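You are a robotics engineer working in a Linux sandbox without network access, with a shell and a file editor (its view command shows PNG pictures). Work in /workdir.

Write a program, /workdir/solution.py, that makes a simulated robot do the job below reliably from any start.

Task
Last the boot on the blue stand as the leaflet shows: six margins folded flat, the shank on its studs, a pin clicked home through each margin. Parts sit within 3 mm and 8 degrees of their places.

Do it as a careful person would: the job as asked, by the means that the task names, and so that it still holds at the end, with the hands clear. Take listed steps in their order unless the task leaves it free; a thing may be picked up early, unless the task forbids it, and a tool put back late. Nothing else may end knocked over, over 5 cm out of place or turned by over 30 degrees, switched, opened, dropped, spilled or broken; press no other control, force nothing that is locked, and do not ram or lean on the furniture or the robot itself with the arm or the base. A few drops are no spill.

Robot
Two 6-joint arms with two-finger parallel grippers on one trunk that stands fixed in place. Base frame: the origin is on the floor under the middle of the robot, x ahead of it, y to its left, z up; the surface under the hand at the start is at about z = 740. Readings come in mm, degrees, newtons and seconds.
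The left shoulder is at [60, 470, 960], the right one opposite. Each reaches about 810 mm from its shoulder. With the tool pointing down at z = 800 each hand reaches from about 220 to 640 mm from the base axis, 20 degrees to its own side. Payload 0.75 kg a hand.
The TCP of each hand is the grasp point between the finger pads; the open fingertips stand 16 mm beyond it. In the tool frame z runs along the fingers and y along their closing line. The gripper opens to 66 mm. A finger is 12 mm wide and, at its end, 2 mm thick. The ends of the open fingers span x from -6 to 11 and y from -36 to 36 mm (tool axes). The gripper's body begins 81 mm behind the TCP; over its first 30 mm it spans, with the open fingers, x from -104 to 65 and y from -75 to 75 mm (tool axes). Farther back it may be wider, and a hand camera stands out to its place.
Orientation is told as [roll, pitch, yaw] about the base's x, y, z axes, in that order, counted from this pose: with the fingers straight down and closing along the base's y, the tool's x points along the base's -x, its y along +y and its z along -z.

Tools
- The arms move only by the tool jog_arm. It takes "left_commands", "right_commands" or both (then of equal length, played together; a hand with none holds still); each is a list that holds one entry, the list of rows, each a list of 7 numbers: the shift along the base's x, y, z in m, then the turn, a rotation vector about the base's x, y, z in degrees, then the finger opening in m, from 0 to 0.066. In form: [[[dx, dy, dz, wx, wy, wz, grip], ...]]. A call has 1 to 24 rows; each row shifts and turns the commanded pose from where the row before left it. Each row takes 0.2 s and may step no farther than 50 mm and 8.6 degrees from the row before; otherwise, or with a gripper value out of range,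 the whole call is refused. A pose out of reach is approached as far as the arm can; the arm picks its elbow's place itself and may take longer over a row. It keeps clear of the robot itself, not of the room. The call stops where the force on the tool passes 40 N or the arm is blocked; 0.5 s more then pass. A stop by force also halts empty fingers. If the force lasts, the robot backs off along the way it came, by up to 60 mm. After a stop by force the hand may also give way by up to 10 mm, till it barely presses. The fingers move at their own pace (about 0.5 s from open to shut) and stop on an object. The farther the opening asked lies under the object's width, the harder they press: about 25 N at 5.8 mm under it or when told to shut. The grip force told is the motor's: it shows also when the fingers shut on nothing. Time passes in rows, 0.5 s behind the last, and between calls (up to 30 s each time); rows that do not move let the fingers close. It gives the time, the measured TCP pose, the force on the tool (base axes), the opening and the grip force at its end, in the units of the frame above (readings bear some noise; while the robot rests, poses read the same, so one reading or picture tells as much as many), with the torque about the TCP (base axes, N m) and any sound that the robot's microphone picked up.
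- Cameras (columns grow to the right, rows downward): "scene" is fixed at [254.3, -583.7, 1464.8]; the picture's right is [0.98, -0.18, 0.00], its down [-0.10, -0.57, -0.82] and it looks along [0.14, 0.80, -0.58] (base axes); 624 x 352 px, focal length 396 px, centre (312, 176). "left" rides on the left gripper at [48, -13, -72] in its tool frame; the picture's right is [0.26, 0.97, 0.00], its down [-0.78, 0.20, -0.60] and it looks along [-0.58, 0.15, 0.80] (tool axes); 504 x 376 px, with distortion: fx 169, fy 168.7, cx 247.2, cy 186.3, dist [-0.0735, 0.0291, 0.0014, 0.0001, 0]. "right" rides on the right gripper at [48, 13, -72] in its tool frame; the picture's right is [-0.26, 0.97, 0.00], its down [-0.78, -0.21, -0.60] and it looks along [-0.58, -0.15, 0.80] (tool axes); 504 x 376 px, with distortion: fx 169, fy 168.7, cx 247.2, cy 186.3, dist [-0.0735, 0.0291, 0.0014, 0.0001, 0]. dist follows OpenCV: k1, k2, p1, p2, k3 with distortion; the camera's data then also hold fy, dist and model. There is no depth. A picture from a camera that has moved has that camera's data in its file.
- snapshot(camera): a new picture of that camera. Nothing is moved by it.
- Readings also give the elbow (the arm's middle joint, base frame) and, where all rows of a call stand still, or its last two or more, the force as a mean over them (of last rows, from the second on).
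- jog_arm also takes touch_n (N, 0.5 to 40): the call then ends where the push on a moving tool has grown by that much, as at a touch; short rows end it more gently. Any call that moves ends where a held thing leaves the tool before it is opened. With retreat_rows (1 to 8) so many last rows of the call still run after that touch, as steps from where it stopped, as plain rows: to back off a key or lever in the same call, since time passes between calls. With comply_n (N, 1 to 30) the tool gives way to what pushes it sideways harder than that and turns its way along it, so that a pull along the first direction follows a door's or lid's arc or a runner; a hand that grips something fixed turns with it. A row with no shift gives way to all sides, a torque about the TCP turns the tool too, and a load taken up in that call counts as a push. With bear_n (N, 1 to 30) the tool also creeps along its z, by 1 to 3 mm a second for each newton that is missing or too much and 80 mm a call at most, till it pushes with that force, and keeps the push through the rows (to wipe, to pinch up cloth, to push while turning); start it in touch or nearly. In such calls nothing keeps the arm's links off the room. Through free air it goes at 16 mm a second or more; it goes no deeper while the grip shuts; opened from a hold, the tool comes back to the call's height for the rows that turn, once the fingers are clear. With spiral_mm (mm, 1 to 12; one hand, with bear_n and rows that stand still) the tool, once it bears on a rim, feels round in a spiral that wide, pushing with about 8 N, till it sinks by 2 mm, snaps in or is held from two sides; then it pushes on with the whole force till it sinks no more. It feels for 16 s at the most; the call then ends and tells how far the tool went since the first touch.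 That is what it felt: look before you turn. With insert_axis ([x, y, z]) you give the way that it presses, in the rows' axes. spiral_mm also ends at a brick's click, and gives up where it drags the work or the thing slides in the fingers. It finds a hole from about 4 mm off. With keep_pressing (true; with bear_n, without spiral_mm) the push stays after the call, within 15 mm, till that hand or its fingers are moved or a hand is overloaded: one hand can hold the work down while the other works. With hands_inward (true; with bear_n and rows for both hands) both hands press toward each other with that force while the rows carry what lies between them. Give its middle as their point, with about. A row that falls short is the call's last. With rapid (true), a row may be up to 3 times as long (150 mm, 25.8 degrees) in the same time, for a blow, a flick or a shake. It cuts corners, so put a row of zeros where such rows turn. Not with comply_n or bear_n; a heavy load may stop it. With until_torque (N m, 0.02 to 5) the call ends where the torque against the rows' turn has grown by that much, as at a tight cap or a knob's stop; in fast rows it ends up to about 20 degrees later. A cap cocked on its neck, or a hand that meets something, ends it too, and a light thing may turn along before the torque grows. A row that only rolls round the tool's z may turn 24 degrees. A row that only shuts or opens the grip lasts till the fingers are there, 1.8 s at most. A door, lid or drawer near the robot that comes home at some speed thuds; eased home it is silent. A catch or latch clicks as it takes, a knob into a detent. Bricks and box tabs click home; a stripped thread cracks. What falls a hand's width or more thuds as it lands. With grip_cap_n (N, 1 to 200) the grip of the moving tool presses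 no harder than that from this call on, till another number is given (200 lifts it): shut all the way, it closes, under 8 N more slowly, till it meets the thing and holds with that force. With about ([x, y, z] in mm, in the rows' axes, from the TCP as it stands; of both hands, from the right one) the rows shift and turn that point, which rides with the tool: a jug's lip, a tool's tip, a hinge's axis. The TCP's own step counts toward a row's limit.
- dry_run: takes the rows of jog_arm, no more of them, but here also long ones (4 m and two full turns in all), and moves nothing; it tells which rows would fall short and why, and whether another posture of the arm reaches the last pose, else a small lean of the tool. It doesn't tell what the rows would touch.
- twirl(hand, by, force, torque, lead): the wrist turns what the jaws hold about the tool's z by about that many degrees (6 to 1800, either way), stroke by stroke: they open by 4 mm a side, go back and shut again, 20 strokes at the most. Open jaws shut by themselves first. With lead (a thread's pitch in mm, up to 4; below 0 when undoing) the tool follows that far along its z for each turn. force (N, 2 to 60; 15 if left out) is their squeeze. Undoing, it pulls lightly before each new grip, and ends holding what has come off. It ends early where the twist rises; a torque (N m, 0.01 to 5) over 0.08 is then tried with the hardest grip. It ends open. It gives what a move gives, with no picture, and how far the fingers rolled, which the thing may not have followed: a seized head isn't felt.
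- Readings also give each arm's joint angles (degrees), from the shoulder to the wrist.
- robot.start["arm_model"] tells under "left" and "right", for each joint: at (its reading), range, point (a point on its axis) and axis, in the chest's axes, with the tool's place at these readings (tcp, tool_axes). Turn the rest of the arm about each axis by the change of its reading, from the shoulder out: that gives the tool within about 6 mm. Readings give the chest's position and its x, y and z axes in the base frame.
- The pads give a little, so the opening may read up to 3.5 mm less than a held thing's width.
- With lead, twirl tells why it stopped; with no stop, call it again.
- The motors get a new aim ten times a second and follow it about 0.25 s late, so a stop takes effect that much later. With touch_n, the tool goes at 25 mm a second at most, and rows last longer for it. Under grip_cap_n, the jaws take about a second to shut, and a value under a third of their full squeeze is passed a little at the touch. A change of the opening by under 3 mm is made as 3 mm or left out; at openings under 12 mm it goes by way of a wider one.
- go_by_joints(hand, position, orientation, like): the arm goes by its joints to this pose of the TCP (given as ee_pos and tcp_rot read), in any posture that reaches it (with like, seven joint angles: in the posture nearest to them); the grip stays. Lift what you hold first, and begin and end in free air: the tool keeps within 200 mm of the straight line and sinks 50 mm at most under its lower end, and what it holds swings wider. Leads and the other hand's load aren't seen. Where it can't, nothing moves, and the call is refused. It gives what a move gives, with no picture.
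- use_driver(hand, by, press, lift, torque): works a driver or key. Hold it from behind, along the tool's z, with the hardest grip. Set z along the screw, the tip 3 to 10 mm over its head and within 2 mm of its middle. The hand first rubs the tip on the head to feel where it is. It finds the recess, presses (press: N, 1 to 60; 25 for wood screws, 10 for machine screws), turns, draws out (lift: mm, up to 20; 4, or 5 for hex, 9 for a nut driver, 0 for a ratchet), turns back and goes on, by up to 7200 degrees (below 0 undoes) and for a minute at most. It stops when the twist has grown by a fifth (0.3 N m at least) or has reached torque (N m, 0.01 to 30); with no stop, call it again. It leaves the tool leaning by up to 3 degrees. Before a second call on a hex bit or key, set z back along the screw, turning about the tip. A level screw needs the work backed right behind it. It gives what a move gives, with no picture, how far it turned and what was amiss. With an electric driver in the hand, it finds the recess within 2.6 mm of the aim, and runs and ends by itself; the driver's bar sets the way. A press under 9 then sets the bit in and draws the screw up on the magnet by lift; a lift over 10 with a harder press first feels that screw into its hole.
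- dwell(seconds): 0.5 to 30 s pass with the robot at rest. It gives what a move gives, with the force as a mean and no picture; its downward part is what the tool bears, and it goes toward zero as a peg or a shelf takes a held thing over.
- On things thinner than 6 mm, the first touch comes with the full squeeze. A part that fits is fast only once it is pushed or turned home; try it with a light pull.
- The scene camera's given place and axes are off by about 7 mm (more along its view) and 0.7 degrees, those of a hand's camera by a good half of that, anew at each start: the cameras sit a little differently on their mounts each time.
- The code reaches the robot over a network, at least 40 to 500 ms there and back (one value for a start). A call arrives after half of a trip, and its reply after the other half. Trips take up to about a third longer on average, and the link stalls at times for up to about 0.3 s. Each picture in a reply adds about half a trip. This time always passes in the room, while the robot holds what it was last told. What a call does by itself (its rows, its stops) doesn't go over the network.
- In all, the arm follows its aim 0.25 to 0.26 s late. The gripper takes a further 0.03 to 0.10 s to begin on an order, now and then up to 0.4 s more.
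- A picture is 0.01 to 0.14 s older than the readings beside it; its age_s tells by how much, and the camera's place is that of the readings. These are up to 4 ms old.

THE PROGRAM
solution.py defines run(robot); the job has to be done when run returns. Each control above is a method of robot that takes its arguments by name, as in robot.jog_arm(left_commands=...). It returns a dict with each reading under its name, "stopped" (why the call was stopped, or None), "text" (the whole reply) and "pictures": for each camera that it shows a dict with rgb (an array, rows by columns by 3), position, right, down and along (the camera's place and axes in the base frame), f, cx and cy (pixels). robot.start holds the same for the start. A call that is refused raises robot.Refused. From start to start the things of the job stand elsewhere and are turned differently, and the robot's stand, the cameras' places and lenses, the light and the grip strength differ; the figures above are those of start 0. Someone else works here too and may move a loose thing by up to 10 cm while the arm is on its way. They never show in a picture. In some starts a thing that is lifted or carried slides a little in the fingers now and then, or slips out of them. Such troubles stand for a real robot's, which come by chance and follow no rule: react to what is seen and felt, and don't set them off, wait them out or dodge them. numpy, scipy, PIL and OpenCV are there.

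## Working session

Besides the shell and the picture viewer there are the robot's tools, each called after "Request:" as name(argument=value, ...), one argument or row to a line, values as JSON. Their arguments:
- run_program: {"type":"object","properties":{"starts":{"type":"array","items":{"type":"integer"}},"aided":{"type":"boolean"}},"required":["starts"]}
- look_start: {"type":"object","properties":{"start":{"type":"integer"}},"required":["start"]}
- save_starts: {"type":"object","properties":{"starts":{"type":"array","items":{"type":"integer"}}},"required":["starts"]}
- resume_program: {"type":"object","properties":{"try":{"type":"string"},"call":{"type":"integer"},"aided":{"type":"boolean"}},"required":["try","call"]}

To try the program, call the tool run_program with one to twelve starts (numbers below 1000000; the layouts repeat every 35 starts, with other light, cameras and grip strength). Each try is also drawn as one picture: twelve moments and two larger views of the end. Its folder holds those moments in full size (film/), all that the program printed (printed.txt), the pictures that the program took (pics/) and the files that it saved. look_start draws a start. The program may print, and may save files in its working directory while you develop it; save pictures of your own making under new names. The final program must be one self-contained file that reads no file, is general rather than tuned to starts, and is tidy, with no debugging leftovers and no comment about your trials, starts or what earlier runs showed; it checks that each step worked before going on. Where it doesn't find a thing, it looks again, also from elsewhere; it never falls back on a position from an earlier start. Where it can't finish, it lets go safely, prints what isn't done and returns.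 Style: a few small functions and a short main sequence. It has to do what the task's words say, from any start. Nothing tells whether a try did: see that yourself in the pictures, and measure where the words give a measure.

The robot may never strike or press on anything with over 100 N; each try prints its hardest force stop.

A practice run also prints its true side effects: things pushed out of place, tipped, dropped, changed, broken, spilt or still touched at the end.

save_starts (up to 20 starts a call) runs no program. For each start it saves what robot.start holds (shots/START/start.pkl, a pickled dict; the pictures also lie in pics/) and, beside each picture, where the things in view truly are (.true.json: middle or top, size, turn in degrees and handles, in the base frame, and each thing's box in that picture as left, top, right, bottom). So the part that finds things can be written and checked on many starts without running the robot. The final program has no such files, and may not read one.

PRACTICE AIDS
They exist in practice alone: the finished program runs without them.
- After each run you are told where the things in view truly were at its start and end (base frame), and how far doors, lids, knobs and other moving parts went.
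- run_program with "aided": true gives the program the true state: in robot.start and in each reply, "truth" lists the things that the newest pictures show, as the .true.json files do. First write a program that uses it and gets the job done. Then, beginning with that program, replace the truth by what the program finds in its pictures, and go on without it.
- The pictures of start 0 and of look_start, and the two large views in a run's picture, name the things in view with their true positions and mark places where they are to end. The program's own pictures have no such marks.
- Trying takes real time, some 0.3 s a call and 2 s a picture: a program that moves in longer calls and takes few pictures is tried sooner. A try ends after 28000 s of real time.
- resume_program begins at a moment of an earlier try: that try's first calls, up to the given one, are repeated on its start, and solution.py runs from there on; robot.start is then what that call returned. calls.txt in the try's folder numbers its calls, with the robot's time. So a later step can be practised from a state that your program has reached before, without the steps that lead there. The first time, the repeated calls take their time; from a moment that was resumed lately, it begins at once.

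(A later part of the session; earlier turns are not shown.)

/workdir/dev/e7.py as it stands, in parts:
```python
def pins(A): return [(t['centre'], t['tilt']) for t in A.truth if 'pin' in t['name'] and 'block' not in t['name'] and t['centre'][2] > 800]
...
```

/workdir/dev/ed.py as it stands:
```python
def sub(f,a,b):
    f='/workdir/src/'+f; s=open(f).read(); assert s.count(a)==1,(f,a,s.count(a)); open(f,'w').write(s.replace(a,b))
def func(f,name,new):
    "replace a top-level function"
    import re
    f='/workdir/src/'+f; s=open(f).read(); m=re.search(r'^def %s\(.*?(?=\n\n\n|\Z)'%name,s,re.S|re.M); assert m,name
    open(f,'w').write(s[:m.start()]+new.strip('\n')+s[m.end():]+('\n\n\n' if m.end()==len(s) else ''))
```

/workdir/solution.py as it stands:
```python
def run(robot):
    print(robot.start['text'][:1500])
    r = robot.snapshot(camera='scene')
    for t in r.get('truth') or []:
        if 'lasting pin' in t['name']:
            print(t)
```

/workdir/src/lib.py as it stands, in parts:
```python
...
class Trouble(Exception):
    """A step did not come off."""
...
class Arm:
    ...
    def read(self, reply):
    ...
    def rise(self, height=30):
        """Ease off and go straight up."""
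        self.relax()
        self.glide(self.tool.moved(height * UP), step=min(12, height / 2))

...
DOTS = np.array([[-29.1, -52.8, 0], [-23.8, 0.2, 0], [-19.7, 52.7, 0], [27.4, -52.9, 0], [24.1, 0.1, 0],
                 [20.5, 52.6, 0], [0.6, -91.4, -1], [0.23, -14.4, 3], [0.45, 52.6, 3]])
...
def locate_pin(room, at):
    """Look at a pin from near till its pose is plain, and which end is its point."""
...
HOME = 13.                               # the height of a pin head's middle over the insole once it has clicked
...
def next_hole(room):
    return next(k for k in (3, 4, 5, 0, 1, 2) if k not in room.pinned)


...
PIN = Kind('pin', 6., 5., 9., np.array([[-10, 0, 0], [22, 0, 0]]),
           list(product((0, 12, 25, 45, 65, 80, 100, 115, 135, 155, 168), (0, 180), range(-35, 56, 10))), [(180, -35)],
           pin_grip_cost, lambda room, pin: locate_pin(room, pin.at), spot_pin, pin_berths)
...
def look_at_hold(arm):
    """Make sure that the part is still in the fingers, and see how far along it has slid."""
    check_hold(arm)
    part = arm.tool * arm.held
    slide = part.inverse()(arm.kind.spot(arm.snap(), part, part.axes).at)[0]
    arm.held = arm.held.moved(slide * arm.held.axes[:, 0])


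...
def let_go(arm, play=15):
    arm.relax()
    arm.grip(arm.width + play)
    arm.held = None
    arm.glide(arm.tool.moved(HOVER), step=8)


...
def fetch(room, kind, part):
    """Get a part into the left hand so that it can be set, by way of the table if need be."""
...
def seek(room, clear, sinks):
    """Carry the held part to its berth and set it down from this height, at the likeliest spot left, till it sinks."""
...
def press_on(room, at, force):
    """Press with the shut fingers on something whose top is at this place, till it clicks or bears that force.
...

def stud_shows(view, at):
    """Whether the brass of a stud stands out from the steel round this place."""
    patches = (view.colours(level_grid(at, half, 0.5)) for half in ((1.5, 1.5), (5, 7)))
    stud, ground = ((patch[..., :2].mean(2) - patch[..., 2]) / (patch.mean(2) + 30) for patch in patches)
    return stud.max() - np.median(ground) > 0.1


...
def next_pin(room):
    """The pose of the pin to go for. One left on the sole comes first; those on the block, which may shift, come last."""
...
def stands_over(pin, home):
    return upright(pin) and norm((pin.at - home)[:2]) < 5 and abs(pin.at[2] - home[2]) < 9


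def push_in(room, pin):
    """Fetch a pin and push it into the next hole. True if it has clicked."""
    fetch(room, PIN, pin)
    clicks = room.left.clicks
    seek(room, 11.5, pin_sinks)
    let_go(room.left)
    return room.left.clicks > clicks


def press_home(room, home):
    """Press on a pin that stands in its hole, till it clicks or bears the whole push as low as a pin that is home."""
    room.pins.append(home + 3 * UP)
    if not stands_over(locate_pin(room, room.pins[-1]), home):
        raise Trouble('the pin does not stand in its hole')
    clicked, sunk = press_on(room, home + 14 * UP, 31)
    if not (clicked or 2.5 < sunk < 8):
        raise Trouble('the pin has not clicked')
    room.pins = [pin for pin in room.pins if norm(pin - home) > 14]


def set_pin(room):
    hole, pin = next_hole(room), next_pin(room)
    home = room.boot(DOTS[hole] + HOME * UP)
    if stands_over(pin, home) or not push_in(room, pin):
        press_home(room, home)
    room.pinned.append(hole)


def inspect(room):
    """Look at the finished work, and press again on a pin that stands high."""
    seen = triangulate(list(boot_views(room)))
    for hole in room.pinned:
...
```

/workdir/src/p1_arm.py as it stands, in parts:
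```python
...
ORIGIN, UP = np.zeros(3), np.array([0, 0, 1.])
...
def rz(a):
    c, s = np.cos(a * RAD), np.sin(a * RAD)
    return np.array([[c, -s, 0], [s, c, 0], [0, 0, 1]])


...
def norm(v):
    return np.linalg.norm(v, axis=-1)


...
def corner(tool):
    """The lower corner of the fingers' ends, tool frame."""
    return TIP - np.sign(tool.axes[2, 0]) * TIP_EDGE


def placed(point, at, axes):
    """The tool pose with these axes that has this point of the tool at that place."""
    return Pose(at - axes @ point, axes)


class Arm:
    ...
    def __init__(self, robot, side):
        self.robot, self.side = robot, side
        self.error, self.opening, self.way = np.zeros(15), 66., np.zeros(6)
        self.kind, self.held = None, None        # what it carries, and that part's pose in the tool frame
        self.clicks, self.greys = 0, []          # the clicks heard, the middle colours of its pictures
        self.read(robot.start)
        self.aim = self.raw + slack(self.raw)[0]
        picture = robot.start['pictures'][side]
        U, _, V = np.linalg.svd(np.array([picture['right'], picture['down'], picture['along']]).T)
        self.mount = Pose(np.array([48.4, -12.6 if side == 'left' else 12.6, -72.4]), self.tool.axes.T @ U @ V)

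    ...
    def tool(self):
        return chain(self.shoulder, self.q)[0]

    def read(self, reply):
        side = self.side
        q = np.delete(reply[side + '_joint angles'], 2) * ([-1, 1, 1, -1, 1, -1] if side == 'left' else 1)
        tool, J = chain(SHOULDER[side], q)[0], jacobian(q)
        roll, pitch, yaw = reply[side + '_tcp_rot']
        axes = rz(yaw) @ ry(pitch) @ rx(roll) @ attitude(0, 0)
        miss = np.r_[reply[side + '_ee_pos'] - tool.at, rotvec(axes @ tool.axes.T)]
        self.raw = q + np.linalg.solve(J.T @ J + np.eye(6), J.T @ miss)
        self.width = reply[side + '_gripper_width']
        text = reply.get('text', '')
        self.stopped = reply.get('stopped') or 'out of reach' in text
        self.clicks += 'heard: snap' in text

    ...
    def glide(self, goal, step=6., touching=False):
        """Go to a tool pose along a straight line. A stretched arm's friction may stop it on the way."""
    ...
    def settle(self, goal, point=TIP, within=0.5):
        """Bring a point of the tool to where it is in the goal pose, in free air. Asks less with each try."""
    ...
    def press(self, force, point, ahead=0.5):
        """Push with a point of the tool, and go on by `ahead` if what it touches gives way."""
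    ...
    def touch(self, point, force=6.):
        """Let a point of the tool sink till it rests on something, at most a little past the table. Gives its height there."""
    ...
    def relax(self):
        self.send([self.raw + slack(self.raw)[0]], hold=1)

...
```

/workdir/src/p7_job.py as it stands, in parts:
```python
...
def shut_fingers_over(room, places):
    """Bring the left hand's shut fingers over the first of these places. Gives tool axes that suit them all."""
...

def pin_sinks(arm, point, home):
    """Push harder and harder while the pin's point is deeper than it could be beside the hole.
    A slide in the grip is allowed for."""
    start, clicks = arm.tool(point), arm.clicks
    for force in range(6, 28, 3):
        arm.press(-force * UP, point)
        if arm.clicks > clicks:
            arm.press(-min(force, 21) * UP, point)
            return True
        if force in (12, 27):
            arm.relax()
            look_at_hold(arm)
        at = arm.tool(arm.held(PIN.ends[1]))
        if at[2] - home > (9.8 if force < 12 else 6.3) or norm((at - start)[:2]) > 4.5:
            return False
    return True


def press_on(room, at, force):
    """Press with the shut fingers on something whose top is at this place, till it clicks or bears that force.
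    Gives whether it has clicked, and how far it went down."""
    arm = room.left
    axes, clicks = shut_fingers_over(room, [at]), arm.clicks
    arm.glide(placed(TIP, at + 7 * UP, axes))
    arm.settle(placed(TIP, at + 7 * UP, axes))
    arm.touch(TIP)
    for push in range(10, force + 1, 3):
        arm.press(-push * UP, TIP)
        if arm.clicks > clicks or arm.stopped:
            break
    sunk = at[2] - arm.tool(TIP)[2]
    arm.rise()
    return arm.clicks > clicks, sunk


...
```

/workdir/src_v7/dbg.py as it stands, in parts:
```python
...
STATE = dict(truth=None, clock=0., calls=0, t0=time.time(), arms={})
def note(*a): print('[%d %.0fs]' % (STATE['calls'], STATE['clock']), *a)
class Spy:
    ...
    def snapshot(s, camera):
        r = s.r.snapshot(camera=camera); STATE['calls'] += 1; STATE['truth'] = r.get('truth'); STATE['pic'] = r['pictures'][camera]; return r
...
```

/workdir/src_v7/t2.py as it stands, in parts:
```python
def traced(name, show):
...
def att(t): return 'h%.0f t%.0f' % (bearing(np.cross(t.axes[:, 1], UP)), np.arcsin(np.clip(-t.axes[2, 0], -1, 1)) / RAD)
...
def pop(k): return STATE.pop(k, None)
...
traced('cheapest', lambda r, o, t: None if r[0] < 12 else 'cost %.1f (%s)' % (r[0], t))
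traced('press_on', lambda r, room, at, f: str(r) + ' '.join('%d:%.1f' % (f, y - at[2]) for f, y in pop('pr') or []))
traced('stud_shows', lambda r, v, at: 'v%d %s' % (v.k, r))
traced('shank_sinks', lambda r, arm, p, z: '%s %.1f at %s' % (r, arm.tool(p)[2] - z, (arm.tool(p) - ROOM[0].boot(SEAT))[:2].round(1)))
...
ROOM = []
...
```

```bash
cd /workdir && python3 - <<'E'
import re
for s in ('041_start1031','040_start1016'):
    L=[l.split() for l in open(f'runs/{s}/calls.txt')]
    out='';run=0
    for l in L:
        if l[3]=='snapshot': out+=(' %dj'%run if run else '')+' S%s'%l[0]; run=0
        else: run+=1
    print(s,out[-1100:],run)
E
cat mk.sh; ls src
```

```text
041_start1031 2j S224 2j S227 1j S229 14j S244 8j S253 9j S263 2j S266 2j S269 13j S283 15j S299 1j S301 1j S303 1j S305 1j S307 1j S309 1j S311 1j S313 1j S315 2j S318 1j S320 1j S322 1j S324 3j S328 2j S331 2j S334 10j S345 7j S353 8j S362 2j S365 1j S367 18j S386 2j S389 1j S391 17j S409 2j S412 2j S415 13j S429 11j S441 8j S450 2j S453 2j S456 13j S470 10j S481 9j S491 11j S503 6j S510 4j S515 1j S517 28j S546 1j S548 1j S550 1j S552 1j S554 1j S556 1j S558 1j S560 1j S562 3j S566 1j S568 1j S570 1j S572 3j S576 1j S578 1j S580 1j S582 23j S606 1j S608 1j S610 1j S612 1j S614 1j S616 1j S618 1j S620 1j S622 2j S625 1j S627 1j S629 1j S631 3j S635 1j S637 1j S639 1j S641 27j S669 1j S671 1j S673 1j S675 1j S677 1j S679 1j S681 1j S683 1j S685 2j S688 1j S690 1j S692 1j S694 3j S698 1j S700 1j S702 1j S704 24j S729 1j S731 1j S733 1j S735 1j S737 1j S739 1j S741 1j S743 1j S745 3j S749 1j S751 1j S753 1j S755 3j S759 1j S761 1j S763 1j S765 19j S785 1j S787 2j S790 20j S811 1j S813 4j S818 16j S835 7j S843 9j S853 1j S855 2j S858 26j S885 2j S888 2j S891 12j S904 11j S916 8j S925 1j S927 1j S929 5
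040_start1016  2j S3 1j S5 1j S7 1j S9 1j S11 1j S13 1j S15 1j S17 1j S19 1j S21 1j S23 1j S25 1j S27 1j S29 1j S31 1j S33 1j S35 2j S38 1j S40 1j S42 1j S44 1j S46 1j S48 2j S51 1j S53 1j S55 1j S57 35j S93 31j S125 2j S128 2j S131 1j S133 19j S153 3j S157 3j S161 22j S184 2j S187 1j S189 15j S205 19j S225 1j S227 1j S229 2j S232 1j S234 1j S236 14j S251 7j S259 8j S268 1j S270 1j S272 19j S292 1j S294 3j S298 12j S311 6j S318 8j S327 2j S330 2j S333 16j S350 13j S364 2j S367 2j S370 10j S381 7j S389 7j S397 2j S400 1j S402 21j S424 1j S426 1j S428 13j S442 8j S451 10j S462 2j S465 1j S467 19j S487 2j S490 2j S493 14j S508 7j S516 6j S523 1j S525 1j S527 5
#!/bin/sh
cd /workdir && cat src/p[0-9]*.py > src/lib.py && cat src/lib.py src/dbg.py "$@" > solution.py && python -c "import ast;ast.parse(open('solution.py').read())"
dbg.py
lib.py
p1_arm.py
p2_room.py
p3_see.py
p4_cal.py
p5_find.py
p6_handle.py
p7_job.py
t1.py
t2.py
t3.py
t4.py
```

```bash
cd /workdir && cp -r src src_v8_before_click && cat dev/ed.py && cd dev && python3 - <<'E'
from ed import *
sub('p1_arm.py', """self.clicks, self.greys = 0, []          # the clicks heard, the middle colours of its pictures""",
 """self.clicked, self.greys = False, []     # whether its pin has clicked, the middle colours of its pictures""")
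sub('p1_arm.py', "self.clicks += 'heard: snap' in text", "self.clicked |= 'heard: snap' in text")
func('p7_job.py','pin_sinks','''def push_straight(arm, point, axis, force):
    """Push down with a point of the tool, leaning back toward an upright axis: a pin that cocks in its hole jams."""
    aside = (axis - arm.tool(point)) * [1, 1, 0]
    arm.press(force * (aside / max(14, 4 * norm(aside)) - UP), point)


def click_in(arm, point, axis, least):
    """Push a pin harder and harder, then rock it round its axis under the whole push, till it clicks."""
    pushes = [(force, ORIGIN) for force in range(least, 28, 3)] + [(27, 2 * rz(a)[:, 0]) for a in (0, 180, 90, 270, 45, 225, 135, 315)]
    for force, aside in pushes:
        push_straight(arm, point, axis + aside, force)
        if arm.clicked:
            arm.press(-min(force, 21) * UP, point)
        if arm.clicked or arm.stopped or arm.tool(point)[2] < axis[2] - 8:
            return


def pin_sinks(arm, point, home):
    """Push harder while the pin's point is deeper than it could be beside the hole. A slide in the grip is allowed for."""
    start = arm.tool(point)
    for force, deep in ((6, 9.8), (9, 9.8), (12, 6.3)):
        arm.press(-force * UP, point)
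        if arm.clicked:
            return True
        if force == 12:
            arm.relax()
            look_at_hold(arm)
        at = arm.tool(arm.held(PIN.ends[1]))
        if at[2] - home > deep or norm((at - start)[:2]) > 4.5:
            return False
    click_in(arm, point, arm.tool(point), 15)
    if not arm.clicked:
        arm.relax()
        look_at_hold(arm)
    return arm.clicked or arm.tool(arm.held(PIN.ends[1]))[2] - home < 6.3
''')
func('p7_job.py','press_on','''def finger_on(room, at):
    """Rest the lower corner of the shut fingers on something whose top is at this place. Gives that corner."""
    arm = room.left
    axes = shut_fingers_over(room, [at])
    tip = corner(arm.tool)
    arm.glide(placed(tip, at + 6 * UP, axes))
    arm.settle(placed(tip, at + 6 * UP, axes), tip)
    arm.touch(tip)
    return tip
''')
E
grep -n "press_on\|clicks" ../src/p*.py; grep -n "def press_on" -B2 -A3 ../src_v7/p7_job.py | head
```

```text
def sub(f,a,b):
    f='/workdir/src/'+f; s=open(f).read(); assert s.count(a)==1,(f,a,s.count(a)); open(f,'w').write(s.replace(a,b))
def func(f,name,new):
    "replace a top-level function"
    import re
    f='/workdir/src/'+f; s=open(f).read(); m=re.search(r'^def %s\(.*?(?=\n\n\n|\Z)'%name,s,re.S|re.M); assert m,name
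    open(f,'w').write(s[:m.start()]+new.strip('\n')+s[m.end():]+('\n\n\n' if m.end()==len(s) else ''))
../src/p7_job.py:99:    """Push a pin harder and harder, then rock it round its axis under the whole push, till it clicks."""
../src/p7_job.py:151:    press_on(room, room.boot(SEAT + 3 * UP), 10)
../src/p7_job.py:179:    clicks = room.left.clicks
../src/p7_job.py:182:    return room.left.clicks > clicks
../src/p7_job.py:186:    """Press on a pin that stands in its hole, till it clicks or bears the whole push as low as a pin that is home."""
../src/p7_job.py:190:    clicked, sunk = press_on(room, home + 14 * UP, 31)
../src/p7_job.py:213:            press_on(room, home + 12 * UP, 22)
108-
109-
110:def press_on(room, at, force):
111-    """Press with the shut fingers on something whose top is at this place, till it clicks or bears that force.
112-    Gives whether it has clicked, and how far it went down."""
113-    arm = room.left
```

```bash
cd /workdir/dev && python3 - <<'E'
from ed import *
sub('p7_job.py',"""        if arm.clicked:
            return True
        if force == 12:""","""        if arm.clicked:
            break
        if force == 12:""")
func('p7_job.py','click_in','''def click_in(arm, point, axis, least):
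    """Push a pin harder and harder, then rock it round its axis under the whole push, till it clicks or the hand slips."""
    pushes = [(force, ORIGIN) for force in range(least, 28, 3)]
    pushes += [(27, 2 * rz(way)[:, 0]) for way in (0, 180, 90, 270, 45, 225, 135, 315)]
    for force, aside in pushes:
        push_straight(arm, point, axis + aside, force)
        if arm.clicked:
            arm.press(-min(force, 21) * UP, point)
        if arm.clicked or arm.stopped or norm(arm.tool(point) - axis) > 10:
            return
''')
sub('p7_job.py','''def stud_shows(''','''def press_on(room, at, force):
    room.left.press(-force * UP, finger_on(room, at))
    room.left.rise()


def stud_shows(''')
func('p7_job.py','push_in','''def push_in(room, pin):
    """Fetch a pin and push it into the next hole."""
    fetch(room, PIN, pin)
    room.left.clicked = False
    seek(room, 11.5, pin_sinks)
    let_go(room.left)
''')
func('p7_job.py','press_home','''def press_home(room, home):
    """Press on a pin that stands in its hole, till it clicks."""
    arm, top = room.left, home + 12 * UP
    room.pins.append(home + 3 * UP)
    if not stands_over(locate_pin(room, room.pins[-1]), home):
        raise Trouble('the pin does not stand in its hole')
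    click_in(arm, finger_on(room, top), top, 9)
    arm.rise()
    if not arm.clicked:
        raise Trouble('the pin has not clicked')
''')
func('p7_job.py','set_pin','''def set_pin(room):
    hole, pin = next_hole(room), next_pin(room)
    home = room.boot(DOTS[hole] + HOME * UP)
    if not stands_over(pin, home):
        push_in(room, pin)
    if not room.left.clicked:
        press_home(room, home)
    room.pins = [pin for pin in room.pins if norm(pin - home) > 14]
    room.pinned.append(hole)
    room.left.clicked = False
''')
sub('p7_job.py',"press_on(room, home + 12 * UP, 22)","press_on(room, home + 12 * UP, 18)")
E
cd /workdir && python3 - <<'E'
s=open('src/t2.py').read()
s=s.replace("""traced('press_on', lambda r, room, at, f: str(r) + ' '.join('%d:%.1f' % (f, y - at[2]) for f, y in pop('pr') or []))\n""","")
s+='''
_push = push_straight
def push_straight(arm, point, axis, force):
    _push(arm, point, axis, force); h = ROOM[0].boot(DOTS[next_hole(ROOM[0])]); t = ''
    if not arm.held or force > 20:
        r = arm.robot.r.snapshot(camera='left'); T = [t for t in r.get('truth') or [] if 'lasting pin' in t['name'] and norm(t['centre'][:2] - h[:2]) < 12]
        if 'heard' in r['text']: note('SNAPSHOT HEARD')
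        t = T and 'TRUE %s t%s' % ((T[0]['centre'] - h - 7 * UP).round(), T[0]['tilt'])
    note('  push', 'grip' if arm.held else 'tip', force, 'off', (arm.tool(point) - axis).round(1), 'hole', (arm.tool(point) - h).round(1), 'F', np.round(STATE['force']), t, 'CLICK' * arm.clicked)
traced('finger_on', lambda r, room, at: '%s %s' % (att(room.left.tool), (room.left.tool(r) - at).round(1)))
'''
open('src/t2.py','w').write(s)
open('src/t5.py','w').write('''
_ci = click_in
def click_in(arm, point, axis, least):
    if not arm.held: _ci(arm, point, axis, least)
''')
E
./mk.sh src/t2.py src/t5.py; cat dev/sum.sh; sed -n '/^def push_straight/,/^def stud_shows/p' src/lib.py
```

```text
#!/bin/sh
# compact digest of tries
for r in /workdir/runs/$1*; do echo "== $r"; grep '^\[' $r/printed.txt | grep 'TROUBLE\|TEXT\|cost\|_sinks False\|shank_sinks\|DONE\|END\|NOT\|press_on\|miss' | grep -v 'heard: snap' | sed 's/ (the readings are.*//; s/, approached as far as the arm can//' | cut -c1-150; done
def push_straight(arm, point, axis, force):
    """Push down with a point of the tool, leaning back toward an upright axis: a pin that cocks in its hole jams."""
    aside = (axis - arm.tool(point)) * [1, 1, 0]
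    arm.press(force * (aside / max(14, 4 * norm(aside)) - UP), point)


def click_in(arm, point, axis, least):
    """Push a pin harder and harder, then rock it round its axis under the whole push, till it clicks or the hand slips."""
    pushes = [(force, ORIGIN) for force in range(least, 28, 3)]
    pushes += [(27, 2 * rz(way)[:, 0]) for way in (0, 180, 90, 270, 45, 225, 135, 315)]
    for force, aside in pushes:
        push_straight(arm, point, axis + aside, force)
        if arm.clicked:
            arm.press(-min(force, 21) * UP, point)
        if arm.clicked or arm.stopped or norm(arm.tool(point) - axis) > 10:
            return


def pin_sinks(arm, point, home):
    """Push harder while the pin's point is deeper than it could be beside the hole. A slide in the grip is allowed for."""
    start = arm.tool(point)
    for force, deep in ((6, 9.8), (9, 9.8), (12, 6.3)):
        arm.press(-force * UP, point)
        if arm.clicked:
            break
        if force == 12:
            arm.relax()
            look_at_hold(arm)
        at = arm.tool(arm.held(PIN.ends[1]))
        if at[2] - home > deep or norm((at - start)[:2]) > 4.5:
            return False
    click_in(arm, point, arm.tool(point), 15)
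    if not arm.clicked:
        arm.relax()
        look_at_hold(arm)
    return arm.clicked or arm.tool(arm.held(PIN.ends[1]))[2] - home < 6.3


def finger_on(room, at):
    """Rest the lower corner of the shut fingers on something whose top is at this place. Gives that corner."""
    arm = room.left
    axes = shut_fingers_over(room, [at])
    tip = corner(arm.tool)
    arm.glide(placed(tip, at + 6 * UP, axes))
    arm.settle(placed(tip, at + 6 * UP, axes), tip)
    arm.touch(tip)
    return tip


def press_on(room, at, force):
    room.left.press(-force * UP, finger_on(room, at))
    room.left.rise()


def stud_shows(view, at):
```

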